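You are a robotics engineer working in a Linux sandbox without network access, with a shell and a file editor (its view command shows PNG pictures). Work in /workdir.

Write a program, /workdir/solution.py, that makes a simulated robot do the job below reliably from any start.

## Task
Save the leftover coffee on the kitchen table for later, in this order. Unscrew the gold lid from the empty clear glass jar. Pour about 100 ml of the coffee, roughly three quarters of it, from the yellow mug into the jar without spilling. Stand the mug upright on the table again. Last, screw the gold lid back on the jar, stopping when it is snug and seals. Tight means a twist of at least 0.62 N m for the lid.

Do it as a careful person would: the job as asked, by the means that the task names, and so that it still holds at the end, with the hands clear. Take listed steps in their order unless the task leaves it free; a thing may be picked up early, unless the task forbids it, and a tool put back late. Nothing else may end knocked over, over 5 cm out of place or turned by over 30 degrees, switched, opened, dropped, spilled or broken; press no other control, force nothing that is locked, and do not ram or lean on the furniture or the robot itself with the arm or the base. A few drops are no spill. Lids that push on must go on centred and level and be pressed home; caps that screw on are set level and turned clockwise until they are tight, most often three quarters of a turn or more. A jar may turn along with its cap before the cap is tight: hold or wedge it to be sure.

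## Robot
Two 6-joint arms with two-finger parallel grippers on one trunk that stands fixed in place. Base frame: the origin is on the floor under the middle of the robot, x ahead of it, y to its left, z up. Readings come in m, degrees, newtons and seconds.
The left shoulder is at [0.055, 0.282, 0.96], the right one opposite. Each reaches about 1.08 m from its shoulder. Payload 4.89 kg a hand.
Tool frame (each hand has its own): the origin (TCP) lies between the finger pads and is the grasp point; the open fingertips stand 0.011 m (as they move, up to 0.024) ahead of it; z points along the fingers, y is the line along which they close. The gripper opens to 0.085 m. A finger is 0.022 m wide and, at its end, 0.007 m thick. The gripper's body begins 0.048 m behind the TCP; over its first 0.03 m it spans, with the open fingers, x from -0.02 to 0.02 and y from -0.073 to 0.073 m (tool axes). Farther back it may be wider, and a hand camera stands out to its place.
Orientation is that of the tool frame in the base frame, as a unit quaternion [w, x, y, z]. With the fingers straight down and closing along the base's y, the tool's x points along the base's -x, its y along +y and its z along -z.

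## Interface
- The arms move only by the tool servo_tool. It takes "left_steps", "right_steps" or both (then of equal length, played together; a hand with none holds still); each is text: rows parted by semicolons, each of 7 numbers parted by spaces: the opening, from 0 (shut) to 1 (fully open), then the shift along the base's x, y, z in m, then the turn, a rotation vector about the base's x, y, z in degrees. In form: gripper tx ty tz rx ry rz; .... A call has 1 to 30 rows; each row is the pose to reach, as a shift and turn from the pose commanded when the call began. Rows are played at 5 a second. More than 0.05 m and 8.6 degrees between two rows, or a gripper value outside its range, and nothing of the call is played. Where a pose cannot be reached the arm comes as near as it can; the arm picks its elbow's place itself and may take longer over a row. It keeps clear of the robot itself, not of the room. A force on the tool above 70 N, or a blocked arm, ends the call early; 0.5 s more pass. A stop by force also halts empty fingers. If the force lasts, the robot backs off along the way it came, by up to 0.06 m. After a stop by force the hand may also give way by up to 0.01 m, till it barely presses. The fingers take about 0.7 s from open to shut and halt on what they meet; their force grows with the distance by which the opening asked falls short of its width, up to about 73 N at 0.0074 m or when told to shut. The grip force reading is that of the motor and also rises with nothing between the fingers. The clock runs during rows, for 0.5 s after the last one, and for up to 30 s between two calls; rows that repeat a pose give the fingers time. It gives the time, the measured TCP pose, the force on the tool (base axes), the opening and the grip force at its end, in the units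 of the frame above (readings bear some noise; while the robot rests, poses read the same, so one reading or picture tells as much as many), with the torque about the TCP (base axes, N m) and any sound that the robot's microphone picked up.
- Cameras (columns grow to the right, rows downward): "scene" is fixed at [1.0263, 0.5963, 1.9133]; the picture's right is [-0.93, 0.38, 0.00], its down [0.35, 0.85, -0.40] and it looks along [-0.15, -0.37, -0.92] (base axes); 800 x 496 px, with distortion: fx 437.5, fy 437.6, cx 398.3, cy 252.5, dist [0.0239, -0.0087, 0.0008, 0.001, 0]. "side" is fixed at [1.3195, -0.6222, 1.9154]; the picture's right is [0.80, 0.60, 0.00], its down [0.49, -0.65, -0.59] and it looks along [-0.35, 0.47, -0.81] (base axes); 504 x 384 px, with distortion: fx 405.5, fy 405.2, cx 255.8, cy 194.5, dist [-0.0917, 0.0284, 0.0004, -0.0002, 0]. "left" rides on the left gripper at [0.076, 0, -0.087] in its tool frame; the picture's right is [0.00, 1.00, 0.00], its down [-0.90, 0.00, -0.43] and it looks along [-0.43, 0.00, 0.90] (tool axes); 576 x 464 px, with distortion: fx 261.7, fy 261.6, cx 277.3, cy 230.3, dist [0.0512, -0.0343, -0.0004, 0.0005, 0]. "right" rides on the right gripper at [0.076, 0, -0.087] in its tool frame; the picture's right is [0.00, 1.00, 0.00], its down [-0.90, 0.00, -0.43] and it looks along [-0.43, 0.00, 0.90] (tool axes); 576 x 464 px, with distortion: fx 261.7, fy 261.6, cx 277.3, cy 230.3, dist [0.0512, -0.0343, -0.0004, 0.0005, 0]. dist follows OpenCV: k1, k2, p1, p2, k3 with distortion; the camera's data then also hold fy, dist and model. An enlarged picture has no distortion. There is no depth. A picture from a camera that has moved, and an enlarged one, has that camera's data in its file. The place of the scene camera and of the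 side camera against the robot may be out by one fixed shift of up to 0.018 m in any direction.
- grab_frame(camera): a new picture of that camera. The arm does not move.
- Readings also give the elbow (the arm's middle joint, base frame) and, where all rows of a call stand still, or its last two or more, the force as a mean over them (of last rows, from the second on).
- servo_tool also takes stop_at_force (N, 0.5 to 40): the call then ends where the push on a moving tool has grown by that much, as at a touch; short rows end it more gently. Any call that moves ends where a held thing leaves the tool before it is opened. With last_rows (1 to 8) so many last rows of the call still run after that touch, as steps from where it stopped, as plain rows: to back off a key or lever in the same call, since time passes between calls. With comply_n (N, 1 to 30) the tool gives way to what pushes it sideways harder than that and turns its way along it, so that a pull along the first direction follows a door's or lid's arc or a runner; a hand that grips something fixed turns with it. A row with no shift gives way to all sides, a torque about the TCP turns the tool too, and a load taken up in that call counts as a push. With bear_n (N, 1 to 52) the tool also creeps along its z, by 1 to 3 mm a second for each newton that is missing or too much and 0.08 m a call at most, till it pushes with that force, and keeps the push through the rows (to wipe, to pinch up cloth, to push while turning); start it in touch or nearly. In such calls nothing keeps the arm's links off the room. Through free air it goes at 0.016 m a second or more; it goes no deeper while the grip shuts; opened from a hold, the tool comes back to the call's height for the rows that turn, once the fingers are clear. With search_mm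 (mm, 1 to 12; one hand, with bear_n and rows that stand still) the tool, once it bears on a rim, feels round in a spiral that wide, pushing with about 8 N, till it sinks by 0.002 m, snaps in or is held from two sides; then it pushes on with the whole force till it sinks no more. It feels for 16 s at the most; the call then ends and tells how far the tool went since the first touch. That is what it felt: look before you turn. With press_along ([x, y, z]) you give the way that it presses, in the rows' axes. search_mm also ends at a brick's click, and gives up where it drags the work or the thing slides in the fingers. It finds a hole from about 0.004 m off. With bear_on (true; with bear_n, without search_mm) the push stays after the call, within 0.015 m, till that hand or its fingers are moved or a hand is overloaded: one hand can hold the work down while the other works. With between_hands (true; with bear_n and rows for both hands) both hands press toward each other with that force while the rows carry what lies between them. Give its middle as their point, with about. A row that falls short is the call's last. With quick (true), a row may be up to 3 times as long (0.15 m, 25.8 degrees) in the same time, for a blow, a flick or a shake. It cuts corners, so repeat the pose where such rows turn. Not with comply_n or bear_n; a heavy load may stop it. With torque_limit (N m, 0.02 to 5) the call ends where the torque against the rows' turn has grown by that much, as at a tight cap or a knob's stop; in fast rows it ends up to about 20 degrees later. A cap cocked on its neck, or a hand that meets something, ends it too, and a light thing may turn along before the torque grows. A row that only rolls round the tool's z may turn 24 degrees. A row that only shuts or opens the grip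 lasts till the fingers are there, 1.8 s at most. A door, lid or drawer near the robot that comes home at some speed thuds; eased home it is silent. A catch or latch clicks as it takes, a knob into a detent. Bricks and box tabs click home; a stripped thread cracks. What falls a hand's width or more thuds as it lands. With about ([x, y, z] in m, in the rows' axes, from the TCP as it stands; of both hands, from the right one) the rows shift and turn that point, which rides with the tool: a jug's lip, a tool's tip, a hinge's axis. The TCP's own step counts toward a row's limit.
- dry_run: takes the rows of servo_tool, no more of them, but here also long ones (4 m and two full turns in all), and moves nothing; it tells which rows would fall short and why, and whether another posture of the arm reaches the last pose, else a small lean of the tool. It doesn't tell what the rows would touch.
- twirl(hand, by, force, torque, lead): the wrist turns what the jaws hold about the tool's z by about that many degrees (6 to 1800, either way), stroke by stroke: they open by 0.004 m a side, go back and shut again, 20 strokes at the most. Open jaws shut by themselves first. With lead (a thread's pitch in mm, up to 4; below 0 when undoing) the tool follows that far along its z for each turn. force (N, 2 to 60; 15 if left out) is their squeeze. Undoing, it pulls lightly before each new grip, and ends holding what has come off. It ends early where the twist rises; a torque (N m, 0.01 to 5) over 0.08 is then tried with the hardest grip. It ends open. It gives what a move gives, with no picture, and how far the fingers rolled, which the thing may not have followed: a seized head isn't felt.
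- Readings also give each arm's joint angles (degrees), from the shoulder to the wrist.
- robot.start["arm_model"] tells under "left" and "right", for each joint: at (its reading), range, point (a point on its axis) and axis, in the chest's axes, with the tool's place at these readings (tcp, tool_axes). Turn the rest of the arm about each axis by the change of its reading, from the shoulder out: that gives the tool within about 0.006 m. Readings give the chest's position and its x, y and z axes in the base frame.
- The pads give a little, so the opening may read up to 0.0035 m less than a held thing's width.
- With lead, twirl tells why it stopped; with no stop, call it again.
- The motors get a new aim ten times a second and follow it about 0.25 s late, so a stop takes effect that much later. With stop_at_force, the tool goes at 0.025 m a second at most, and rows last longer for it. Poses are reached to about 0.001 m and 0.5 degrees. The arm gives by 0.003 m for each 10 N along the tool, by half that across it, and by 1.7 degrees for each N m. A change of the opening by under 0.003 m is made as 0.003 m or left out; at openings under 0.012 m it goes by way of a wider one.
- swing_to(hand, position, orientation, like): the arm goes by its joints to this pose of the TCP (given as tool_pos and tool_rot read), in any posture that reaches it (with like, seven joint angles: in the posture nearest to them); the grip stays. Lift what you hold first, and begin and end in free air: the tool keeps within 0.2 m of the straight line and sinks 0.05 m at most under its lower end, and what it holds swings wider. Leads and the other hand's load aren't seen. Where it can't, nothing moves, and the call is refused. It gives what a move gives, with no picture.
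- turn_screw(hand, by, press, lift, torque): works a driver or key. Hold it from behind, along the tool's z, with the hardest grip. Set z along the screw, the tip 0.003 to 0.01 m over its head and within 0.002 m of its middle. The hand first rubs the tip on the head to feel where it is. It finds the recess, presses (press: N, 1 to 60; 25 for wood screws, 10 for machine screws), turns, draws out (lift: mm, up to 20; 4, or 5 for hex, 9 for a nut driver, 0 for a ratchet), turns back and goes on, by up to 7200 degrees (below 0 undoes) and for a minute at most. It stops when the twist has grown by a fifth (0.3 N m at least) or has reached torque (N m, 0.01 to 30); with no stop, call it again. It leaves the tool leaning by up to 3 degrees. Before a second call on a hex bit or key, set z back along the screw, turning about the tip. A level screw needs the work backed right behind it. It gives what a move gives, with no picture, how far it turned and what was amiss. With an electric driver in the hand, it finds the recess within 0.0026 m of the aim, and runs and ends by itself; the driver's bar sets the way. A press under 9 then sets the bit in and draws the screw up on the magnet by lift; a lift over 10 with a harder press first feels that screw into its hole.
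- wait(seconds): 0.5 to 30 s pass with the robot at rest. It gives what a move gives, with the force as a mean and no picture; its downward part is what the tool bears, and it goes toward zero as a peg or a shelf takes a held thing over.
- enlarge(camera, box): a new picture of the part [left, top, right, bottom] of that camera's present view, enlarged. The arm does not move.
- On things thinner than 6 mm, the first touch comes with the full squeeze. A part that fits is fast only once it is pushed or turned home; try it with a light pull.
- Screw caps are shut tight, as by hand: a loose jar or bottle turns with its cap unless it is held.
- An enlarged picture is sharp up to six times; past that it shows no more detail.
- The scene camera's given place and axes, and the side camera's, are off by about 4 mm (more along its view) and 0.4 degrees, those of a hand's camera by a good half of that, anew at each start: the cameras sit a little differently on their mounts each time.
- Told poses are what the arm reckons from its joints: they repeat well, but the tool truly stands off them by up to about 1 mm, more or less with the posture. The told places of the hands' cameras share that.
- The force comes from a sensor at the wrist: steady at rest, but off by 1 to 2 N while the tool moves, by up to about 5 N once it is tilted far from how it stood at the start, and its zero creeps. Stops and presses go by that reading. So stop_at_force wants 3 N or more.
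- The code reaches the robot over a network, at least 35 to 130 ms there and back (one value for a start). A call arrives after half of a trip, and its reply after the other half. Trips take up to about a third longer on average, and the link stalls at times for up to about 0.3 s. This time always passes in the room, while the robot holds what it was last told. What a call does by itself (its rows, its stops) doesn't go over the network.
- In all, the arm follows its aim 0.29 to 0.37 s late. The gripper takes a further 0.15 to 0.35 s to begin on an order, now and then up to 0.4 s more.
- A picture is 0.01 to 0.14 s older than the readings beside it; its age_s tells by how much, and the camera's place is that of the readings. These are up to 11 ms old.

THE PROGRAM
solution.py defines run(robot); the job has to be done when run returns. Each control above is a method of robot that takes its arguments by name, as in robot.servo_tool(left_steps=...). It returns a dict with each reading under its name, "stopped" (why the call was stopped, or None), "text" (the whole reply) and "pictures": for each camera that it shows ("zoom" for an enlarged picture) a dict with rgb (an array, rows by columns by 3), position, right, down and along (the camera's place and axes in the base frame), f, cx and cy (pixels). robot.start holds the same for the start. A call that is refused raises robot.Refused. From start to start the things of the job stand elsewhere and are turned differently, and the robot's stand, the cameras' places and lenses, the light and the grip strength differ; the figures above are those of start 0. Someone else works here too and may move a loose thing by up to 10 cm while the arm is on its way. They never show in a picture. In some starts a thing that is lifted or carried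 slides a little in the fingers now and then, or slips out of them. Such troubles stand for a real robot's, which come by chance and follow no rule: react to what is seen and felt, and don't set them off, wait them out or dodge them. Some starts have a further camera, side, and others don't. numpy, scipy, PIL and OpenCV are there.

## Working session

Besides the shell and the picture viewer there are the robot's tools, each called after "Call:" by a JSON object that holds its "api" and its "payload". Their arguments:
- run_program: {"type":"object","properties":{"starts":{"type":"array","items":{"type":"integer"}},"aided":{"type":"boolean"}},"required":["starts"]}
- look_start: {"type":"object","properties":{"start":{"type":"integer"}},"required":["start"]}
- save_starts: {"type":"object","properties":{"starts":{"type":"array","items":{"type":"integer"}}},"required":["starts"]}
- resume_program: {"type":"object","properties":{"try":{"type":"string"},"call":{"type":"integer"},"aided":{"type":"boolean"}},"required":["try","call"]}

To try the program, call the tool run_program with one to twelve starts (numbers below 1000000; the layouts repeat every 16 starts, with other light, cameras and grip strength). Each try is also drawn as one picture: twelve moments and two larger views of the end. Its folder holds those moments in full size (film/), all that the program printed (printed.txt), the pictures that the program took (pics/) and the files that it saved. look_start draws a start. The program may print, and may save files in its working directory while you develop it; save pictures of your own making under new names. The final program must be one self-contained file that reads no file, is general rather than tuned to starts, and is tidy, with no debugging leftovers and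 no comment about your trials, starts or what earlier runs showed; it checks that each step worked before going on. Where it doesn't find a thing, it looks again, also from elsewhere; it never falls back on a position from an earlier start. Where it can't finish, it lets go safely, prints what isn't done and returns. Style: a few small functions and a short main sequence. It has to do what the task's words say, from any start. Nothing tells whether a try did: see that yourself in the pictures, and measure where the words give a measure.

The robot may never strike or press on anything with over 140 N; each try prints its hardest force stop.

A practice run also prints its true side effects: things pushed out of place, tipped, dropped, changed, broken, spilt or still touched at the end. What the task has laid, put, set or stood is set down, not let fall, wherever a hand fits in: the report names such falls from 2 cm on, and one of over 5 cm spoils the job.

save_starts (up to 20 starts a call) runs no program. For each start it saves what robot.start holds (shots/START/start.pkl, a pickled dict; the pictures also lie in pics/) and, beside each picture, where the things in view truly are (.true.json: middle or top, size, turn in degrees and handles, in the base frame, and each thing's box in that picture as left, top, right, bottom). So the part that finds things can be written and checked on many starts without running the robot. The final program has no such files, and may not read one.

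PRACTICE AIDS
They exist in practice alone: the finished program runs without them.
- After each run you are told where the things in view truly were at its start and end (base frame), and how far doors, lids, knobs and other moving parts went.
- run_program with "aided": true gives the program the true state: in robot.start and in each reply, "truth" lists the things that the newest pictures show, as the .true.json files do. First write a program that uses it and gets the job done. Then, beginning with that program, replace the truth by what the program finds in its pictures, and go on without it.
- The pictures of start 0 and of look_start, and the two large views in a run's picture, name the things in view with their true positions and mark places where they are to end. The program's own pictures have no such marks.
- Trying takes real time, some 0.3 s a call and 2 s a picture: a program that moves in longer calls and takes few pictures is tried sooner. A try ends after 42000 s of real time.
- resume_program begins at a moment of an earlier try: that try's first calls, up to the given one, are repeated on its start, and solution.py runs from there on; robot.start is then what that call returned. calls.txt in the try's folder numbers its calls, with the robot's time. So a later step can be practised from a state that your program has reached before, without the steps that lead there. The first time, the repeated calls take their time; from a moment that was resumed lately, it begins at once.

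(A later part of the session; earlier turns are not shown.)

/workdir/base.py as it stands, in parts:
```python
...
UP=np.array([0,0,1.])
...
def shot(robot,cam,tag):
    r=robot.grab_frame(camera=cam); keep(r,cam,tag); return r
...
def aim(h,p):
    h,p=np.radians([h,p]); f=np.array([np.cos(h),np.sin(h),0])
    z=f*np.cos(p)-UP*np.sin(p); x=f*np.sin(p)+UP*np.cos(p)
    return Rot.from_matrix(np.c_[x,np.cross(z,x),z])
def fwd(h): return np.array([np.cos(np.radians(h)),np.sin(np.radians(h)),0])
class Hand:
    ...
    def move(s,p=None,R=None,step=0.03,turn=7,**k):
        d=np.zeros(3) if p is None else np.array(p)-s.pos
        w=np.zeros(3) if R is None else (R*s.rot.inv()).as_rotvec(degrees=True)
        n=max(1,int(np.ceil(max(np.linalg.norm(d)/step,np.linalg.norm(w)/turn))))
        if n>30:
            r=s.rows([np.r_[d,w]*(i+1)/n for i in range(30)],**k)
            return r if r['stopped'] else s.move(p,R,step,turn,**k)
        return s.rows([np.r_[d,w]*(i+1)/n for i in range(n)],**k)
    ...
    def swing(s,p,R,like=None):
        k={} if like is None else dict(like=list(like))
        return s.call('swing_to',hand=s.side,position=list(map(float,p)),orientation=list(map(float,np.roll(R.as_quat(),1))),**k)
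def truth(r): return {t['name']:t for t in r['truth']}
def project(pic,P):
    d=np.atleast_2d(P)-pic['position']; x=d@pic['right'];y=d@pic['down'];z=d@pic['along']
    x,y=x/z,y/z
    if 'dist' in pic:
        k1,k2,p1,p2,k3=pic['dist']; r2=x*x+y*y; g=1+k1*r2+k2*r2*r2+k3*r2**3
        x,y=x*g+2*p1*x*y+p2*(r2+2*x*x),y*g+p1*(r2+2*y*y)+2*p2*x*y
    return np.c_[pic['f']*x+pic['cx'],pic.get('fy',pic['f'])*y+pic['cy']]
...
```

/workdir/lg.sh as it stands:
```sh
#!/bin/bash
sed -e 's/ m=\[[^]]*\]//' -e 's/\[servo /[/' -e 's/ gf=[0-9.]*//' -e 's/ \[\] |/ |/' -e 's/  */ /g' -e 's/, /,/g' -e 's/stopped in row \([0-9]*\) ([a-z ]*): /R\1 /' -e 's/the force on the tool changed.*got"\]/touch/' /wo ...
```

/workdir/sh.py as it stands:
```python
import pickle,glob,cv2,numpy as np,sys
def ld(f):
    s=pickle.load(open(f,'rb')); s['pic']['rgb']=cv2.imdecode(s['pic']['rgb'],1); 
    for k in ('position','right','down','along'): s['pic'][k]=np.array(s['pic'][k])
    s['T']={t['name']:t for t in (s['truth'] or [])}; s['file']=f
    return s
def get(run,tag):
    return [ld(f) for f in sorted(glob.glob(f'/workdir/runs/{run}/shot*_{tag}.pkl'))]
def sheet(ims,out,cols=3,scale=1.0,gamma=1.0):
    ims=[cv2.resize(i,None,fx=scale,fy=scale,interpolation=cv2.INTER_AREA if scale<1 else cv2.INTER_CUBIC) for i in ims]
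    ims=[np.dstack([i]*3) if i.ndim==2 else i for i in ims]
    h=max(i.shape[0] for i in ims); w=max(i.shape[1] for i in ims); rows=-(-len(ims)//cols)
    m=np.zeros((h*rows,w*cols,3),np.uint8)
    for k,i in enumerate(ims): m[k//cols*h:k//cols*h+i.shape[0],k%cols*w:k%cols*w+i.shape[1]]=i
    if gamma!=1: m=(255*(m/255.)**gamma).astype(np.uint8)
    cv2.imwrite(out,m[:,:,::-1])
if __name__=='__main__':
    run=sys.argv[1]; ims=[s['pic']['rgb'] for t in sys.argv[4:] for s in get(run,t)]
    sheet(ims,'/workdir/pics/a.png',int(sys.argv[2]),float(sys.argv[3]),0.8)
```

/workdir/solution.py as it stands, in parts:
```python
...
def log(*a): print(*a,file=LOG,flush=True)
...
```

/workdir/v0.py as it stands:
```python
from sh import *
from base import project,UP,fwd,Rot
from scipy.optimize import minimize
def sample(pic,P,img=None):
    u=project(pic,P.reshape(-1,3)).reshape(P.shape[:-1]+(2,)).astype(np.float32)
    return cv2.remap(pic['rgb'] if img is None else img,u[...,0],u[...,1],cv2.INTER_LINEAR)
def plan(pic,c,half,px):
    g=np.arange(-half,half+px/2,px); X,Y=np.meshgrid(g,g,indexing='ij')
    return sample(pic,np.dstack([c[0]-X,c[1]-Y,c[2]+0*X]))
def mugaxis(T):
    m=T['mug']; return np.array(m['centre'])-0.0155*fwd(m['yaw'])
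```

View /workdir/pics/a.png

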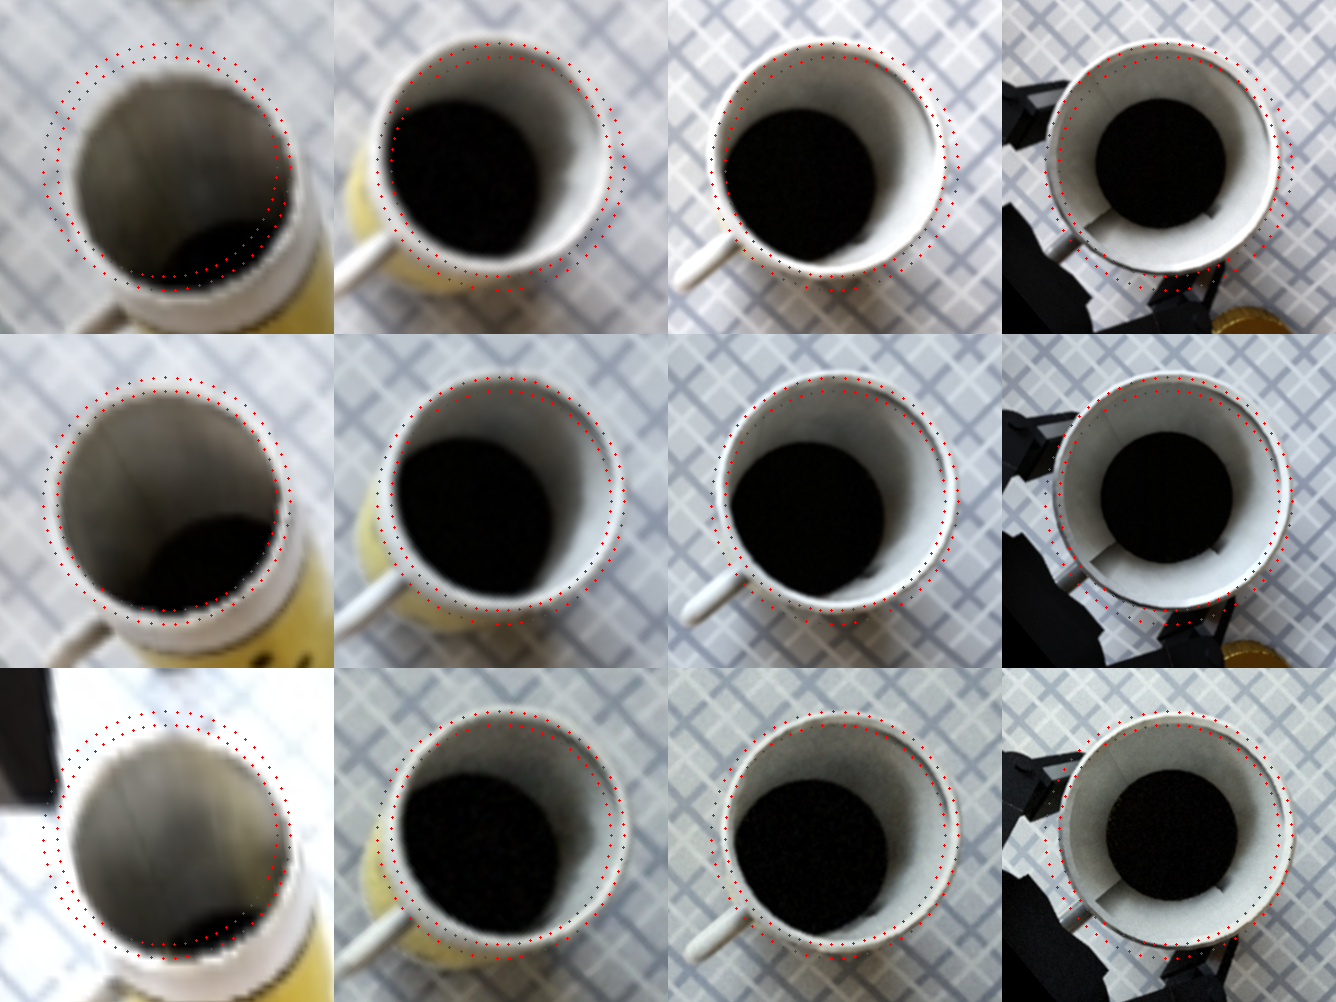

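```bash
cd /workdir && cat > t1.py <<'EOF'
from v0 import *
ims=[]
for r,tag in (('009_start10','survey'),('009_start1','mug_far'),('009_start6','survey'),('009_start2','jar_far')):
    s=get(r,tag)[0]; p=s['pic']; side='right' if tag=='survey' else 'left'
    R=Rot.from_quat(np.roll(s['state'][side+'_tool_rot'],-1)); P=np.array(s['state'][side+'_tool_pos'])
    print(R.inv().apply(p['position']-P),R.inv().apply(p['right']),R.inv().apply(p['along']),p['f'],p['cx'],p['cy'],p['rgb'].shape,s['state'][side+'_opening'])
    k=4
    im=cv2.resize(p['rgb'],None,fx=k,fy=k,interpolation=cv2.INTER_CUBIC)
    for sg in (-1,1):
        pts=[[0.011,sg*0.0495,-0.02],[0.011,sg*0.0495,0.012],[0.011,sg*0.0426,0.012],[-0.011,sg*0.0426,0.012],[-0.011,sg*0.0426,-0.022]]
        u=project(p,P+R.apply(pts))*k+(k-1)/2
        cv2.polylines(im,[np.round(u).astype(np.int32)],False,(255,0,0),1)
    c=project(p,P+R.apply([0,0,0.0]))[0]*k; c=c.astype(int)
    ims.append(im[c[1]-260:c[1]+140,c[0]-720:c[0]+720])
sheet(ims,'pics/a.png',1,0.9,0.6)
EOF
python3 t1.py
```

```text
[ 0.0757 -0.0003 -0.0866] [ 0.0007  1.     -0.0017] [-0.4302  0.0018  0.9028] 261.7 277.3 230.3 (464, 576, 3) 0.0851
[ 0.0743 -0.0004 -0.086 ] [ 0.0005  1.     -0.0007] [-0.4307  0.0008  0.9025] 261.7 277.3 230.3 (464, 576, 3) 0.0851
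[ 0.0756 -0.0001 -0.0867] [-0.001   1.     -0.0017] [-0.4304  0.0011  0.9027] 261.7 277.3 230.3 (464, 576, 3) 0.0851
[ 0.0748 -0.     -0.0864] [ 0.002   1.     -0.0018] [-0.4313  0.0025  0.9022] 261.7 277.3 230.3 (464, 576, 3) 0.0853
```

View /workdir/pics/a.png

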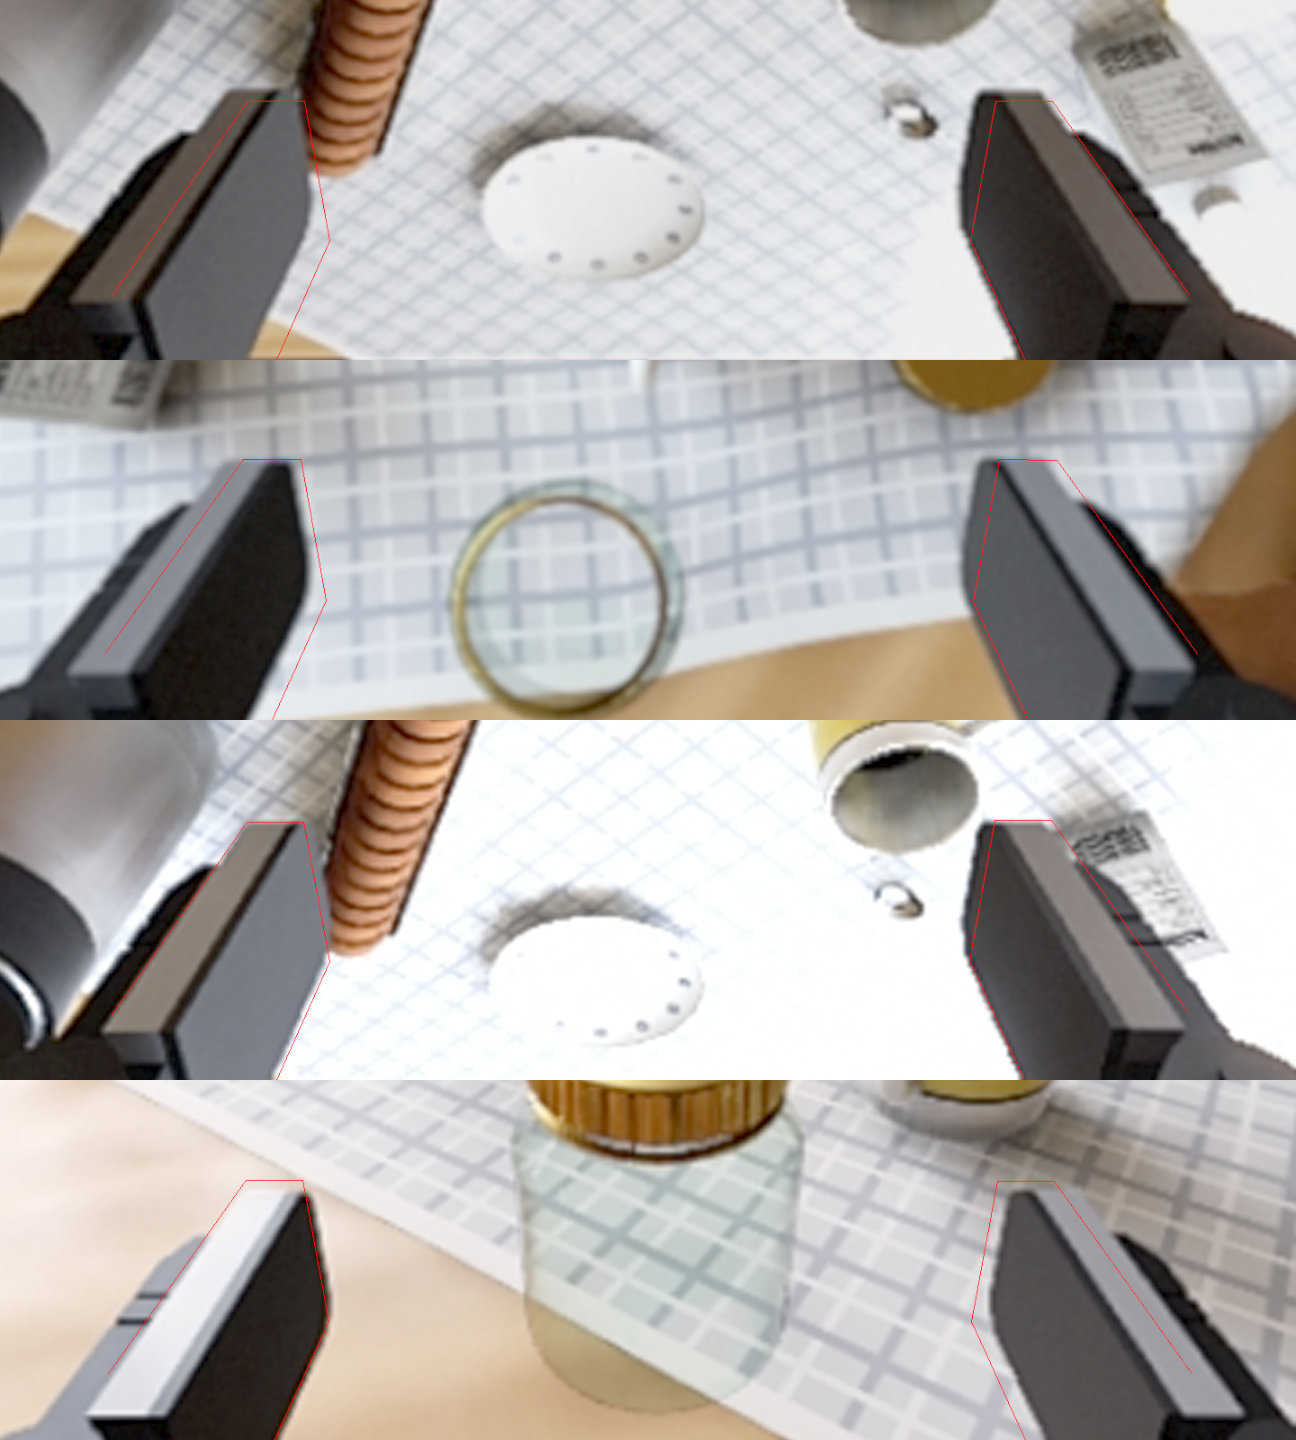

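```bash
cd /workdir && cat > slip.py <<'EOF'
import re,sys,numpy as np
for run in sys.argv[1:]:
    print('==',run); prev={}
    for l in open(f'runs/{run}/log.txt'):
        m=re.match(r'\[(\w+) (\w) t=([\d.]+)\] p=\[([^]]*)\].* o=([\d.]+) gf=([\d.]+)',l)
        if not m: continue
        p=np.array(m[4].split(),float); 
        for n,c,y,t in re.findall(r'(jar|lid|mug)\[([^]]*)\] (-?\d+)/(\d+)',l):
            c=np.array(eval(c)); d=np.linalg.norm(c-p)
            if float(m[6])>30 and d<0.05:
                k=(m[2],n)
                if k in prev and abs(d-prev[k])>0.0017 and not (n=='lid' and m[2]=='l'): print(m[3],k,'dist',round(prev[k],4),'->',round(d,4),c,t,m[5])
                prev[k]=d
            elif (m[2],n) in prev: 
                if float(m[6])>30: print(m[3],n,'LOST?',c)
                del prev[(m[2],n)]
EOF
python3 slip.py 009_start0 009_start1 009_start2 009_start6 009_start8 009_start10; ./lg.sh 009_start2 | tail -22 | cut -c1-200; tail -5 runs/009_start2/printed.txt
```

```text
== 009_start0
== 009_start1
== 009_start2
== 009_start6
== 009_start8
== 009_start10
128.7 ('l', 'mug') dist 0.0238 -> 0.0366 [0.777 0.146 0.861] 28 0.0701
138.3 ('l', 'mug') dist 0.0362 -> 0.0339 [0.78  0.16  0.925] 39 0.0691
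[l t=99.1] p=[ 0.8695 -0.0579 0.8233] f=[-2.5 1. 1.8] o=0.0731 | jar[0.789,0.061,0.8] -177/1 lid[0.758,-0.11,0.759] -158/1 mug[0.87,-0.058,0.8] 130/0
[l t=100.5] p=[ 0.8698 -0.0582 0.8417] f=[-2.1 0.8 -2.6] o=0.0731 | jar[0.789,0.061,0.8] -177/1 lid[0.758,-0.11,0.759] -158/1 mug[0.871,-0.058,0.818] 130/0
[l t=102.9] p=[ 0.8704 -0.0579 0.9487] f=[-2.4 0.9 -2.7] o=0.0731 | jar[0.789,0.061,0.8] -177/1 lid[0.758,-0.11,0.759] -158/1 mug[0.871,-0.058,0.925] 130/0
[l t=107.0] p=[0.8055 0.1546 0.9493] f=[-2.2 1.1 -3.3] o=0.0731 | jar[0.789,0.061,0.8] -177/1 lid[0.758,-0.11,0.759] -158/1 mug[0.806,0.155,0.926] 80/1
[l t=110.6] p=[0.8007 0.1282 0.9129] f=[ 0.7 -0.2 -2.7] o=0.0731 | jar[0.789,0.061,0.8] -177/1 lid[0.758,-0.11,0.759] -158/1 mug[0.804,0.143,0.895] 80/40
[l t=114.2] p=[0.7982 0.1131 0.8962] f=[ 1.1 0.1 -2.7] o=0.0731 | jar[0.789,0.061,0.8] -177/1 lid[0.758,-0.11,0.759] -158/1 mug[0.802,0.131,0.881] 80/50
[wait l t=116.3] p=[0.7983 0.1133 0.8961] f=[ 1. 0.1 -2.7] o=0.0731 | jar[0.789,0.061,0.8] -177/1 lid[0.758,-0.11,0.759] -158/1 mug[0.802,0.131,0.881] 80/50
[l t=120.0] p=[0.7979 0.11 0.8968] f=[ 1.7 -0.3 -2. ] o=0.0731 | jar[0.789,0.06,0.8] -177/1 lid[0.758,-0.11,0.759] -158/1 mug[0.802,0.13,0.885] 80/60
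[wait l t=122.2] p=[0.7979 0.1101 0.8968] f=[ 1.7 -0.3 -2.2] o=0.0731 | jar[0.789,0.06,0.8] -177/1 lid[0.758,-0.11,0.759] -158/1 mug[0.802,0.13,0.885] 80/60
[l t=125.3] p=[0.797 0.1073 0.8973] f=[2.1 0.2 2.4] o=0.0731 | jar[0.789,0.06,0.8] -177/1 lid[0.758,-0.11,0.759] -158/1 mug[0.801,0.129,0.887] 79/66
[wait l t=127.7] p=[0.7969 0.1073 0.8973] f=[2. 0.1 2.4] o=0.0731 | jar[0.789,0.06,0.8] -177/1 lid[0.758,-0.11,0.759] -158/1 mug[0.801,0.129,0.887] 79/66
[l t=130.4] p=[0.7969 0.1042 0.8989] f=[ 1.3 -0.1 4.9] o=0.0731 | jar[0.789,0.061,0.8] -177/1 lid[0.758,-0.11,0.759] -158/1 mug[0.801,0.127,0.891] 81/72
[wait l t=132.6] p=[0.7968 0.1042 0.8989] f=[ 1.2 -0.2 5.1] o=0.0731 | jar[0.789,0.061,0.8] -177/1 lid[0.758,-0.11,0.759] -158/1 mug[0.801,0.127,0.891] 81/72
[l t=135.0] p=[0.7965 0.1038 0.8991] f=[ 2. -0.5 6. ] o=0.0731 | jar[0.789,0.062,0.8] -177/2 lid[0.758,-0.11,0.759] -158/1 mug[0.801,0.127,0.892] 79/73
[wait l t=137.1] p=[0.7965 0.1038 0.8988] f=[ 2.3 -0.3 5.6] o=0.0731 | jar[0.789,0.062,0.8] -177/1 lid[0.758,-0.11,0.759] -158/1 mug[0.801,0.127,0.891] 79/72
[l t=140.0] p=[0.7997 0.1239 0.909 ] f=[ 0.9 -0.8 -2.7] o=0.0731 | jar[0.788,0.061,0.8] -175/1 lid[0.758,-0.11,0.759] -158/1 mug[0.803,0.14,0.89] 80/39
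[l t=144.0] p=[0.8055 0.1544 0.9489] f=[-2. 0.8 -3. ] o=0.0731 | jar[0.788,0.061,0.8] -175/1 lid[0.758,-0.11,0.759] -158/1 mug[0.806,0.153,0.924] 80/6
[l t=148.0] p=[ 0.8701 -0.059 0.9479] f=[-2.2 1.1 -2.1] o=0.0731 | jar[0.788,0.061,0.8] -175/1 lid[0.758,-0.11,0.759] -158/1 mug[0.872,-0.06,0.923] 130/6
[l t=150.4] p=[ 0.8701 -0.057 0.8355] f=[-2.3 0.6 -1.4] o=0.0731 | jar[0.788,0.061,0.8] -175/1 lid[0.758,-0.11,0.759] -158/1 mug[0.872,-0.059,0.81] 130/6
[l t=152.5] p=[ 0.87 -0.0581 0.8255] f=[-2. 0.4 -0.2] o=0.0731 ["R7 touch | jar[0.788,0.061,0.8] -175/1 lid[0.758,-0.11,0.759] -158/1 mug[0.872,-0.059,0.801] 130/5
[l t=154.1] p=[ 0.87 -0.058 0.8256] f=[-2.3 0.8 1.4] o=0.0853 | jar[0.788,0.061,0.8] -175/1 lid[0.758,-0.11,0.759] -158/1 mug[0.876,-0.064,0.8] 130/0
[l t=156.3] p=[0.811 0.0125 1.0037] f=[-2.1 0.6 0.7] o=0.0853 | jar[0.788,0.061,0.8] -175/1 lid[0.758,-0.11,0.759] -158/1 mug[0.876,-0.064,0.8] 130/0
           ~~~~~~~~~~~~^^
Refused: it found no way there; nothing moved
```

```bash
cd /workdir && rm -f log.txt && cat > exp3.py <<'EOF'
CAM=np.array([0.076,0,-0.087])
def eye(H,P,h):
    R=aim(h,64.5); H.move(np.array(P)-R.apply(CAM),R,step=0.045,turn=8)
def run(robot):
    L,R=Hand(robot,'left'),Hand(robot,'right')
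    L.move([0.52,0.42,1.12],step=0.045)
    for p in ([0.76,-0.08,1.22],[0.80,0.0,1.22]):
        eye(R,p,60); r=shot(robot,'right','survey')
    T=truth(r); jar=np.array(T['empty jar']['centre']); mug=np.array(T['mug']['centre'])-0.0155*fwd(130)
    eye(R,np.r_[jar[:2],1.08]-0.02*fwd(60),60); shot(robot,'right','eye_jar')
    R.move([0.55,-0.3,1.1],aim(120,90),step=0.045,turn=8)
    Rm=aim(-50,55); gm=np.r_[mug[:2],0.823]
    L.swing(gm+0.14*UP-0.03*fwd(-50),Rm,[14,54,0,80,173,65,152]); shot(robot,'left','mug_far')
    L.move(gm+0.06*UP-0.02*fwd(-50),Rm); shot(robot,'left','mug_near')
EOF
cat base.py exp3.py > solution.py
```

```text
(no output)
```

Call:
{"api": "run_program", "payload": {"starts": [16,17,18,19,20,21,22,23,24,25,26,27], "aided": true}}

```text
start 16: the program ran to its end; ended at 18 s after 12 calls; force stops 0; side effects: none; picture: runs/010_start16/film.png
truly, at the start (base frame, m): empty jar middle [0.779, 0.109, 0.8], turned 85.0 degrees; mug middle [0.87, -0.008, 0.8], turned 130.0 degrees; kitchen table top [0.995, -0.075, 0.75], turned 180.0 degrees; lid middle [0.778, 0.11, 0.845], turned 85.0 degrees; folded glasses middle [0.725, 0.26, 0.771], turned -118.0 degrees; sweetener box middle [0.765, -0.22, 0.778], turned 165.0 degrees
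truly, at the end (base frame, m): empty jar middle [0.779, 0.109, 0.8], turned 85.0 degrees; mug middle [0.87, -0.008, 0.8], turned 130.0 degrees; kitchen table top [0.995, -0.075, 0.75], turned 180.0 degrees; lid middle [0.778, 0.11, 0.845], turned 85.0 degrees; milk carton middle [1.02, 0.15, 0.809], turned -155.0 degrees; teaspoon middle [1.085, 0.06, 0.756], turned -130.0 degrees; biscuit middle [0.857, -0.242, 0.778], turned 158.0 degrees; sweetener box middle [0.765, -0.22, 0.778], turned 165.0 degrees; tablecloth middle [1.061, -0.11, 0.739], its own corners [[1.07, 0.41, 0.751], [0.642, -0.11, 0.654], [1.07, -0.631, 0.751], [1.347, -0.112, 0.504]], 89% lying open; biscuit middle [0.873, -0.249, 0.778], turned 158.0 degrees; biscuit middle [0.889, -0.256, 0.778], turned 158.0 degrees; biscuit middle [0.905, -0.262, 0.778], turned 158.0 degrees; biscuit middle [0.922, -0.269, 0.778], turned 158.0 degrees; biscuit middle [0.938, -0.275, 0.778], turned 158.0 degrees; biscuit middle [0.954, -0.282, 0.778], turned 158.0 degrees; biscuit tray middle [0.95, -0.281, 0.765], turned 158.0 degrees
truly, parts that move: jug lid turns from 0 (shut) to 75 (open) degrees: -0 at the start, -0 to -0 on the way, -0 at the end

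start 17: the program ran to its end; ended at 17 s after 12 calls; force stops 0; side effects: none; picture: runs/010_start17/film.png
truly, at the start (base frame, m): empty jar middle [0.803, 0.106, 0.8], turned 178.0 degrees; mug middle [0.82, -0.008, 0.8], turned 130.0 degrees; kitchen table top [0.945, -0.075, 0.75], turned 180.0 degrees; jug lid middle [0.854, -0.446, 0.929], turned to -0.0 degrees (shut 0.0, open 75.0); sweetener box middle [0.715, -0.22, 0.778], turned 165.0 degrees; folded glasses middle [0.675, 0.26, 0.771], turned -118.0 degrees; lid middle [0.803, 0.106, 0.845], turned 178.0 degrees; biscuit middle [0.807, -0.242, 0.778], turned 158.0 degrees; biscuit middle [0.823, -0.249, 0.778], turned 158.0 degrees; thermal jug middle [0.837, -0.44, 0.84], turned 162.0 degrees; biscuit middle [0.839, -0.256, 0.778], turned 158.0 degrees; biscuit middle [0.855, -0.262, 0.778], turned 158.0 degrees; biscuit middle [0.872, -0.269, 0.778], turned 158.0 degrees; biscuit middle [0.888, -0.275, 0.778], turned 158.0 degrees
truly, at the end (base frame, m): empty jar middle [0.803, 0.106, 0.8], turned 178.0 degrees; mug middle [0.82, -0.008, 0.8], turned 130.0 degrees; kitchen table top [0.945, -0.075, 0.75], turned 180.0 degrees; lid middle [0.803, 0.106, 0.845], turned 178.0 degrees; milk carton middle [0.97, 0.15, 0.809], turned -155.0 degrees; teaspoon middle [1.035, 0.06, 0.756], turned -130.0 degrees; biscuit middle [0.807, -0.242, 0.778], turned 158.0 degrees; sweetener box middle [0.715, -0.22, 0.778], turned 165.0 degrees; tablecloth middle [1.011, -0.11, 0.739], its own corners [[1.02, 0.41, 0.751], [0.592, -0.11, 0.654], [1.02, -0.631, 0.751], [1.297, -0.112, 0.504]], 89% lying open; biscuit middle [0.823, -0.249, 0.778], turned 158.0 degrees; biscuit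 middle [0.839, -0.256, 0.778], turned 158.0 degrees; biscuit middle [0.855, -0.262, 0.778], turned 158.0 degrees; biscuit middle [0.872, -0.269, 0.778], turned 158.0 degrees; biscuit middle [0.888, -0.275, 0.778], turned 158.0 degrees; biscuit middle [0.904, -0.282, 0.778], turned 158.0 degrees; biscuit tray middle [0.9, -0.281, 0.765], turned 158.0 degrees
truly, parts that move: jug lid turns from 0 (shut) to 75 (open) degrees: -0 at the start, -0 to -0 on the way, -0 at the end

start 18: the program ran to its end; ended at 17 s after 12 calls; force stops 0; side effects: none; picture: runs/010_start18/film.png
truly, at the start (base frame, m): empty jar middle [0.795, 0.062, 0.8], turned 179.0 degrees; mug middle [0.87, -0.058, 0.8], turned 130.0 degrees; kitchen table top [0.995, -0.125, 0.75], turned 180.0 degrees; sweetener box middle [0.765, -0.27, 0.778], turned 165.0 degrees
truly, at the end (base frame, m): empty jar middle [0.795, 0.062, 0.8], turned 179.0 degrees; mug middle [0.87, -0.058, 0.8], turned 130.0 degrees; kitchen table top [0.995, -0.125, 0.75], turned 180.0 degrees; lid middle [0.795, 0.062, 0.845], turned 179.0 degrees; milk carton middle [1.02, 0.1, 0.809], turned -155.0 degrees; teaspoon middle [1.085, 0.01, 0.756], turned -130.0 degrees; biscuit middle [0.857, -0.292, 0.778], turned 158.0 degrees; sweetener box middle [0.765, -0.27, 0.778], turned 165.0 degrees; tablecloth middle [1.061, -0.16, 0.739], its own corners [[1.07, 0.36, 0.751], [0.642, -0.16, 0.654], [1.07, -0.681, 0.751], [1.347, -0.162, 0.504]], 89% lying open; biscuit middle [0.873, -0.299, 0.778], turned 158.0 degrees; biscuit middle [0.889, -0.306, 0.778], turned 158.0 degrees; biscuit middle [0.905, -0.312, 0.778], turned 158.0 degrees; biscuit middle [0.922, -0.319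, 0.778], turned 158.0 degrees; biscuit middle [0.938, -0.325, 0.778], turned 158.0 degrees; biscuit middle [0.954, -0.332, 0.778], turned 158.0 degrees; biscuit tray middle [0.95, -0.331, 0.765], turned 158.0 degrees
truly, parts that move: jug lid turns from 0 (shut) to 75 (open) degrees: -0 at the start, -0 to -0 on the way, -0 at the end

start 19: the program ran to its end; ended at 17 s after 12 calls; force stops 0; side effects: none; picture: runs/010_start19/film.png
truly, at the start (base frame, m): empty jar middle [0.69, 0.09, 0.8], turned -90.0 degrees; mug middle [0.82, -0.008, 0.8], turned 130.0 degrees; kitchen table top [0.945, -0.075, 0.75], turned 180.0 degrees; sweetener box middle [0.715, -0.22, 0.778], turned 165.0 degrees; lid middle [0.688, 0.091, 0.845], turned -90.0 degrees; folded glasses middle [0.675, 0.26, 0.771], turned -118.0 degrees; biscuit middle [0.807, -0.242, 0.778], turned 158.0 degrees; biscuit middle [0.823, -0.249, 0.778], turned 158.0 degrees
truly, at the end (base frame, m): empty jar middle [0.69, 0.09, 0.8], turned -90.0 degrees; mug middle [0.82, -0.008, 0.8], turned 130.0 degrees; kitchen table top [0.945, -0.075, 0.75], turned 180.0 degrees; lid middle [0.688, 0.091, 0.845], turned -90.0 degrees; milk carton middle [0.97, 0.15, 0.809], turned -155.0 degrees; teaspoon middle [1.035, 0.06, 0.756], turned -130.0 degrees; biscuit middle [0.807, -0.242, 0.778], turned 158.0 degrees; sweetener box middle [0.715, -0.22, 0.778], turned 165.0 degrees; tablecloth middle [1.011, -0.11, 0.739], its own corners [[1.02, 0.41, 0.751], [0.592, -0.11, 0.654], [1.02, -0.631, 0.751], [1.297, -0.112, 0.504]], 89% lying open; biscuit middle [0.823, -0.249, 0.778], turned 158.0 degrees; biscuit middle [0.839, -0.256, 0.778], turned 158.0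 degrees; biscuit middle [0.855, -0.262, 0.778], turned 158.0 degrees; biscuit middle [0.872, -0.269, 0.778], turned 158.0 degrees; biscuit middle [0.888, -0.275, 0.778], turned 158.0 degrees; biscuit middle [0.904, -0.282, 0.778], turned 158.0 degrees; biscuit tray middle [0.9, -0.281, 0.765], turned 158.0 degrees
truly, parts that move: jug lid turns from 0 (shut) to 75 (open) degrees: -0 at the start, -0 to -0 on the way, -0 at the end

start 20: the program ran to its end; ended at 17 s after 12 calls; force stops 0; side effects: none; picture: runs/010_start20/film.png
truly, at the start (base frame, m): empty jar middle [0.686, 0.097, 0.8], turned 172.0 degrees; mug middle [0.82, -0.008, 0.8], turned 130.0 degrees; kitchen table top [0.945, -0.075, 0.75], turned 180.0 degrees; lid middle [0.685, 0.098, 0.845], turned 172.0 degrees; sweetener box middle [0.715, -0.22, 0.778], turned 165.0 degrees; jug lid middle [0.854, -0.446, 0.929], turned to -0.0 degrees (shut 0.0, open 75.0); folded glasses middle [0.675, 0.26, 0.771], turned -118.0 degrees; biscuit middle [0.807, -0.242, 0.778], turned 158.0 degrees; biscuit middle [0.823, -0.249, 0.778], turned 158.0 degrees; biscuit middle [0.839, -0.256, 0.778], turned 158.0 degrees; biscuit middle [0.855, -0.262, 0.778], turned 158.0 degrees; thermal jug middle [0.837, -0.44, 0.84], turned 162.0 degrees; biscuit middle [0.872, -0.269, 0.778], turned 158.0 degrees; biscuit middle [0.888, -0.275, 0.778], turned 158.0 degrees
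truly, at the end (base frame, m): empty jar middle [0.686, 0.097, 0.8], turned 172.0 degrees; mug middle [0.82, -0.008, 0.8], turned 130.0 degrees; kitchen table top [0.945, -0.075, 0.75], turned 180.0 degrees; lid middle [0.685, 0.098, 0.845], turned 172.0 degrees; milk carton middle [0.97, 0.15, 0.809], turned -155.0 degrees; teaspoon middle [1.035, 0.06, 0.756], turned -130.0 degrees; biscuit middle [0.807, -0.242, 0.778], turned 158.0 degrees; sweetener box middle [0.715, -0.22, 0.778], turned 165.0 degrees; tablecloth middle [1.011, -0.11, 0.739], its own corners [[1.02, 0.41, 0.751], [0.592, -0.11, 0.654], [1.02, -0.631, 0.751], [1.297, -0.112, 0.504]], 89% lying open; biscuit middle [0.823, -0.249, 0.778], turned 158.0 degrees; biscuit middle [0.839, -0.256, 0.778], turned 158.0 degrees; biscuit middle [0.855, -0.262, 0.778], turned 158.0 degrees; biscuit middle [0.872, -0.269, 0.778], turned 158.0 degrees; biscuit middle [0.888, -0.275, 0.778], turned 158.0 degrees; biscuit middle [0.904, -0.282, 0.778], turned 158.0 degrees; biscuit tray middle [0.9, -0.281, 0.765], turned 158.0 degrees
truly, parts that move: jug lid turns from 0 (shut) to 75 (open) degrees: -0 at the start, -0 to -0 on the way, -0 at the end

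start 21: the program ran to its end; ended at 17 s after 12 calls; force stops 0; side effects: none; picture: runs/010_start21/film.png
truly, at the start (base frame, m): empty jar middle [0.747, 0.106, 0.8], turned -83.0 degrees; mug middle [0.87, -0.008, 0.8], turned 130.0 degrees; kitchen table top [0.995, -0.075, 0.75], turned -180.0 degrees; folded glasses middle [0.725, 0.26, 0.771], turned -118.0 degrees; lid middle [0.746, 0.107, 0.845], turned -83.0 degrees
truly, at the end (base frame, m): empty jar middle [0.747, 0.106, 0.8], turned -83.0 degrees; mug middle [0.87, -0.008, 0.8], turned 130.0 degrees; kitchen table top [0.995, -0.075, 0.75], turned -180.0 degrees; lid middle [0.746, 0.107, 0.845], turned -83.0 degrees; milk carton middle [1.02, 0.15, 0.809], turned -155.0 degrees; teaspoon middle [1.085, 0.06, 0.756], turned -130.0 degrees; biscuit middle [0.857, -0.242, 0.778], turned 158.0 degrees; sweetener box middle [0.765, -0.22, 0.778], turned 165.0 degrees; tablecloth middle [1.061, -0.11, 0.739], its own corners [[1.07, 0.41, 0.751], [0.642, -0.11, 0.654], [1.07, -0.63, 0.751], [1.347, -0.111, 0.504]], 89% lying open; biscuit middle [0.873, -0.249, 0.778], turned 158.0 degrees; biscuit middle [0.889, -0.255, 0.778], turned 158.0 degrees; biscuit middle [0.906, -0.262, 0.778], turned 158.0 degrees; biscuit middle [0.922, -0.268, 0.778], turned 158.0 degrees; biscuit middle [0.938, -0.275, 0.778], turned 158.0 degrees; biscuit middle [0.954, -0.282, 0.778], turned 158.0 degrees; biscuit tray middle [0.95, -0.28, 0.765], turned 158.0 degrees
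truly, parts that move: jug lid turns from 0 (shut) to 75 (open) degrees: -0 at the start, -0 to -0 on the way, -0 at the end

start 22: the program ran to its end; ended at 17 s after 12 calls; force stops 0; side effects: none; picture: runs/010_start22/film.png
truly, at the start (base frame, m): empty jar middle [0.818, 0.106, 0.8], turned -179.0 degrees; mug middle [0.92, -0.008, 0.8], turned 130.0 degrees; kitchen table top [1.045, -0.075, 0.75], turned 180.0 degrees; sweetener box middle [0.815, -0.22, 0.778], turned 165.0 degrees; jug lid middle [0.954, -0.446, 0.929], turned to -0.0 degrees (shut 0.0, open 75.0); biscuit middle [0.907, -0.242, 0.778], turned 158.0 degrees; folded glasses middle [0.775, 0.26, 0.771], turned -118.0 degrees; lid middle [0.817, 0.107, 0.845], turned -179.0 degrees; biscuit middle [0.923, -0.249, 0.778], turned 158.0 degrees; biscuit middle [0.939, -0.256, 0.778], turned 158.0 degrees
truly, at the end (base frame, m): empty jar middle [0.818, 0.106, 0.8], turned -179.0 degrees; mug middle [0.92, -0.008, 0.8], turned 130.0 degrees; kitchen table top [1.045, -0.075, 0.75], turned 180.0 degrees; lid middle [0.817, 0.107, 0.845], turned -179.0 degrees; milk carton middle [1.07, 0.15, 0.809], turned -155.0 degrees; teaspoon middle [1.135, 0.06, 0.756], turned -130.0 degrees; biscuit middle [0.907, -0.242, 0.778], turned 158.0 degrees; sweetener box middle [0.815, -0.22, 0.778], turned 165.0 degrees; tablecloth middle [1.111, -0.11, 0.739], its own corners [[1.12, 0.41, 0.751], [0.692, -0.11, 0.654], [1.12, -0.631, 0.751], [1.397, -0.112, 0.504]], 89% lying open; biscuit middle [0.923, -0.249, 0.778], turned 158.0 degrees; biscuit middle [0.939, -0.256, 0.778], turned 158.0 degrees; biscuit middle [0.955, -0.262, 0.778], turned 158.0 degrees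; biscuit middle [0.972, -0.269, 0.778], turned 158.0 degrees; biscuit middle [0.988, -0.275, 0.778], turned 158.0 degrees; biscuit middle [1.004, -0.282, 0.778], turned 158.0 degrees; biscuit tray middle [1.0, -0.281, 0.765], turned 158.0 degrees
truly, parts that move: jug lid turns from 0 (shut) to 75 (open) degrees: -0 at the start, -0 to -0 on the way, -0 at the end

start 23: the program ran to its end; ended at 17 s after 12 calls; force stops 0; side effects: none; picture: runs/010_start23/film.png
truly, at the start (base frame, m): empty jar middle [0.69, 0.097, 0.8], turned -3.0 degrees; mug middle [0.82, -0.008, 0.8], turned 130.0 degrees; kitchen table top [0.945, -0.075, 0.75], turned 180.0 degrees; folded glasses middle [0.675, 0.26, 0.771], turned -118.0 degrees; lid middle [0.689, 0.097, 0.845], turned -3.0 degrees
truly, at the end (base frame, m): empty jar middle [0.69, 0.097, 0.8], turned -3.0 degrees; mug middle [0.82, -0.008, 0.8], turned 130.0 degrees; kitchen table top [0.945, -0.075, 0.75], turned 180.0 degrees; lid middle [0.689, 0.097, 0.845], turned -3.0 degrees; milk carton middle [0.97, 0.15, 0.809], turned -155.0 degrees; teaspoon middle [1.035, 0.06, 0.756], turned -130.0 degrees; biscuit middle [0.807, -0.242, 0.778], turned 158.0 degrees; sweetener box middle [0.715, -0.22, 0.778], turned 165.0 degrees; tablecloth middle [1.011, -0.11, 0.739], its own corners [[1.02, 0.41, 0.751], [0.592, -0.11, 0.654], [1.02, -0.631, 0.751], [1.297, -0.112, 0.504]], 89% lying open; biscuit middle [0.823, -0.249, 0.778], turned 158.0 degrees; biscuit middle [0.839, -0.256, 0.778], turned 158.0 degrees; biscuit middle [0.855, -0.262, 0.778], turned 158.0 degrees; biscuit middle [0.872, -0.269, 0.778], turned 158.0 degrees; biscuit middle [0.888, -0.275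, 0.778], turned 158.0 degrees; biscuit middle [0.904, -0.282, 0.778], turned 158.0 degrees; biscuit tray middle [0.9, -0.281, 0.765], turned 158.0 degrees
truly, parts that move: jug lid turns from 0 (shut) to 75 (open) degrees: -0 at the start, -0 to -0 on the way, -0 at the end

start 24: the program ran to its end; ended at 17 s after 12 calls; force stops 0; side effects: none; picture: runs/010_start24/film.png
truly, at the start (base frame, m): empty jar middle [0.742, 0.054, 0.8], turned -6.0 degrees; mug middle [0.87, -0.058, 0.8], turned 130.0 degrees; kitchen table top [0.995, -0.125, 0.75], turned 180.0 degrees; lid middle [0.741, 0.055, 0.845], turned -6.0 degrees; folded glasses middle [0.725, 0.21, 0.771], turned -118.0 degrees; sweetener box middle [0.765, -0.27, 0.778], turned 165.0 degrees
truly, at the end (base frame, m): empty jar middle [0.742, 0.054, 0.8], turned -6.0 degrees; mug middle [0.87, -0.058, 0.8], turned 130.0 degrees; kitchen table top [0.995, -0.125, 0.75], turned 180.0 degrees; lid middle [0.741, 0.055, 0.845], turned -6.0 degrees; milk carton middle [1.02, 0.1, 0.809], turned -155.0 degrees; teaspoon middle [1.085, 0.01, 0.756], turned -130.0 degrees; biscuit middle [0.857, -0.292, 0.778], turned 158.0 degrees; sweetener box middle [0.765, -0.27, 0.778], turned 165.0 degrees; tablecloth middle [1.061, -0.16, 0.739], its own corners [[1.07, 0.36, 0.751], [0.642, -0.16, 0.654], [1.07, -0.681, 0.751], [1.347, -0.162, 0.504]], 89% lying open; biscuit middle [0.873, -0.299, 0.778], turned 158.0 degrees; biscuit middle [0.889, -0.306, 0.778], turned 158.0 degrees; biscuit middle [0.905, -0.312, 0.778], turned 158.0 degrees; biscuit middle [0.922, -0.319, 0.778], turned 158.0 degrees; biscuit middle [0.938, -0.325, 0.778], turned 158.0 degrees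; biscuit middle [0.954, -0.332, 0.778], turned 158.0 degrees; biscuit tray middle [0.95, -0.331, 0.765], turned 158.0 degrees
truly, parts that move: jug lid turns from 0 (shut) to 75 (open) degrees: -0 at the start, -0 to -0 on the way, -0 at the end

start 25: the program ran to its end; ended at 18 s after 12 calls; force stops 0; side effects: none; picture: runs/010_start25/film.png
truly, at the start (base frame, m): empty jar middle [0.695, 0.093, 0.8], turned 80.0 degrees; mug middle [0.82, -0.008, 0.8], turned 130.0 degrees; kitchen table top [0.945, -0.075, 0.75], turned 180.0 degrees; sweetener box middle [0.715, -0.22, 0.778], turned 165.0 degrees; lid middle [0.694, 0.094, 0.845], turned 80.0 degrees; folded glasses middle [0.675, 0.26, 0.771], turned -118.0 degrees; biscuit middle [0.807, -0.242, 0.778], turned 158.0 degrees; biscuit middle [0.823, -0.249, 0.778], turned 158.0 degrees
truly, at the end (base frame, m): empty jar middle [0.695, 0.093, 0.8], turned 80.0 degrees; mug middle [0.82, -0.008, 0.8], turned 130.0 degrees; kitchen table top [0.945, -0.075, 0.75], turned 180.0 degrees; lid middle [0.694, 0.094, 0.845], turned 80.0 degrees; milk carton middle [0.97, 0.15, 0.809], turned -155.0 degrees; teaspoon middle [1.035, 0.06, 0.756], turned -130.0 degrees; biscuit middle [0.807, -0.242, 0.778], turned 158.0 degrees; sweetener box middle [0.715, -0.22, 0.778], turned 165.0 degrees; tablecloth middle [1.011, -0.11, 0.739], its own corners [[1.02, 0.41, 0.751], [0.592, -0.11, 0.654], [1.02, -0.631, 0.751], [1.297, -0.112, 0.504]], 89% lying open; biscuit middle [0.823, -0.249, 0.778], turned 158.0 degrees; biscuit middle [0.839, -0.256, 0.778], turned 158.0 degrees; biscuit middle [0.855, -0.262, 0.778], turned 158.0 degrees; biscuit middle [0.872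, -0.269, 0.778], turned 158.0 degrees; biscuit middle [0.888, -0.275, 0.778], turned 158.0 degrees; biscuit middle [0.904, -0.282, 0.778], turned 158.0 degrees; biscuit tray middle [0.9, -0.281, 0.765], turned 158.0 degrees
truly, parts that move: jug lid turns from 0 (shut) to 75 (open) degrees: -0 at the start, -0 to -0 on the way, -0 at the end

start 26: the program ran to its end; ended at 18 s after 12 calls; force stops 0; side effects: none; picture: runs/010_start26/film.png
truly, at the start (base frame, m): empty jar middle [0.873, 0.111, 0.8], turned -2.0 degrees; mug middle [0.87, -0.008, 0.8], turned 130.0 degrees; kitchen table top [0.995, -0.075, 0.75], turned 180.0 degrees; folded glasses middle [0.725, 0.26, 0.771], turned -118.0 degrees; lid middle [0.873, 0.111, 0.845], turned -2.0 degrees; sweetener box middle [0.765, -0.22, 0.778], turned 165.0 degrees
truly, at the end (base frame, m): empty jar middle [0.873, 0.111, 0.8], turned -2.0 degrees; mug middle [0.87, -0.008, 0.8], turned 130.0 degrees; kitchen table top [0.995, -0.075, 0.75], turned 180.0 degrees; lid middle [0.873, 0.111, 0.845], turned -2.0 degrees; milk carton middle [1.02, 0.15, 0.809], turned -155.0 degrees; teaspoon middle [1.085, 0.06, 0.756], turned -130.0 degrees; biscuit middle [0.857, -0.242, 0.778], turned 158.0 degrees; sweetener box middle [0.765, -0.22, 0.778], turned 165.0 degrees; tablecloth middle [1.061, -0.11, 0.739], its own corners [[1.07, 0.41, 0.751], [0.642, -0.11, 0.654], [1.07, -0.631, 0.751], [1.347, -0.112, 0.504]], 89% lying open; biscuit middle [0.873, -0.249, 0.778], turned 158.0 degrees; biscuit middle [0.889, -0.256, 0.778], turned 158.0 degrees; biscuit middle [0.905, -0.262, 0.778], turned 158.0 degrees; biscuit middle [0.922, -0.269, 0.778], turned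 158.0 degrees; biscuit middle [0.938, -0.275, 0.778], turned 158.0 degrees; biscuit middle [0.954, -0.282, 0.778], turned 158.0 degrees; biscuit tray middle [0.95, -0.281, 0.765], turned 158.0 degrees
truly, parts that move: jug lid turns from 0 (shut) to 75 (open) degrees: -0 at the start, -0 to -0 on the way, -0 at the end

start 27: the program ran to its end; ended at 17 s after 12 calls; force stops 0; side effects: none; picture: runs/010_start27/film.png
truly, at the start (base frame, m): empty jar middle [0.715, 0.11, 0.8], turned 179.0 degrees; mug middle [0.82, -0.008, 0.8], turned 130.0 degrees; kitchen table top [0.945, -0.075, 0.75], turned 180.0 degrees; lid middle [0.714, 0.111, 0.845], turned 179.0 degrees; folded glasses middle [0.675, 0.26, 0.771], turned -118.0 degrees; sweetener box middle [0.715, -0.22, 0.778], turned 165.0 degrees
truly, at the end (base frame, m): empty jar middle [0.715, 0.11, 0.8], turned 179.0 degrees; mug middle [0.82, -0.008, 0.8], turned 130.0 degrees; kitchen table top [0.945, -0.075, 0.75], turned 180.0 degrees; lid middle [0.714, 0.111, 0.845], turned 179.0 degrees; milk carton middle [0.97, 0.15, 0.809], turned -155.0 degrees; teaspoon middle [1.035, 0.06, 0.756], turned -130.0 degrees; biscuit middle [0.807, -0.242, 0.778], turned 158.0 degrees; sweetener box middle [0.715, -0.22, 0.778], turned 165.0 degrees; tablecloth middle [1.011, -0.11, 0.739], its own corners [[1.02, 0.41, 0.751], [0.592, -0.11, 0.654], [1.02, -0.631, 0.751], [1.297, -0.112, 0.504]], 89% lying open; biscuit middle [0.823, -0.249, 0.778], turned 158.0 degrees; biscuit middle [0.839, -0.256, 0.778], turned 158.0 degrees; biscuit middle [0.855, -0.262, 0.778], turned 158.0 degrees; biscuit middle [0.872, -0.269, 0.778], turned 158.0 degrees; biscuit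 middle [0.888, -0.275, 0.778], turned 158.0 degrees; biscuit middle [0.904, -0.282, 0.778], turned 158.0 degrees; biscuit tray middle [0.9, -0.281, 0.765], turned 158.0 degrees
truly, parts that move: jug lid turns from 0 (shut) to 75 (open) degrees: -0 at the start, -0 to -0 on the way, -0 at the end
```

```bash
cd /workdir && python3 -c "
from sh import *
ims=[get(f'010_start{r}','survey')[1]['pic']['rgb'] for r in range(16,28)]
sheet(ims,'pics/a.png',4,0.68)
ims=[get(f'010_start{r}',t)[0]['pic']['rgb'] for t in ('eye_jar','mug_far','mug_near') for r in (17,22,24,26)]
sheet(ims,'pics/b.png',4,0.68)
"
```

```text
(no output)
```

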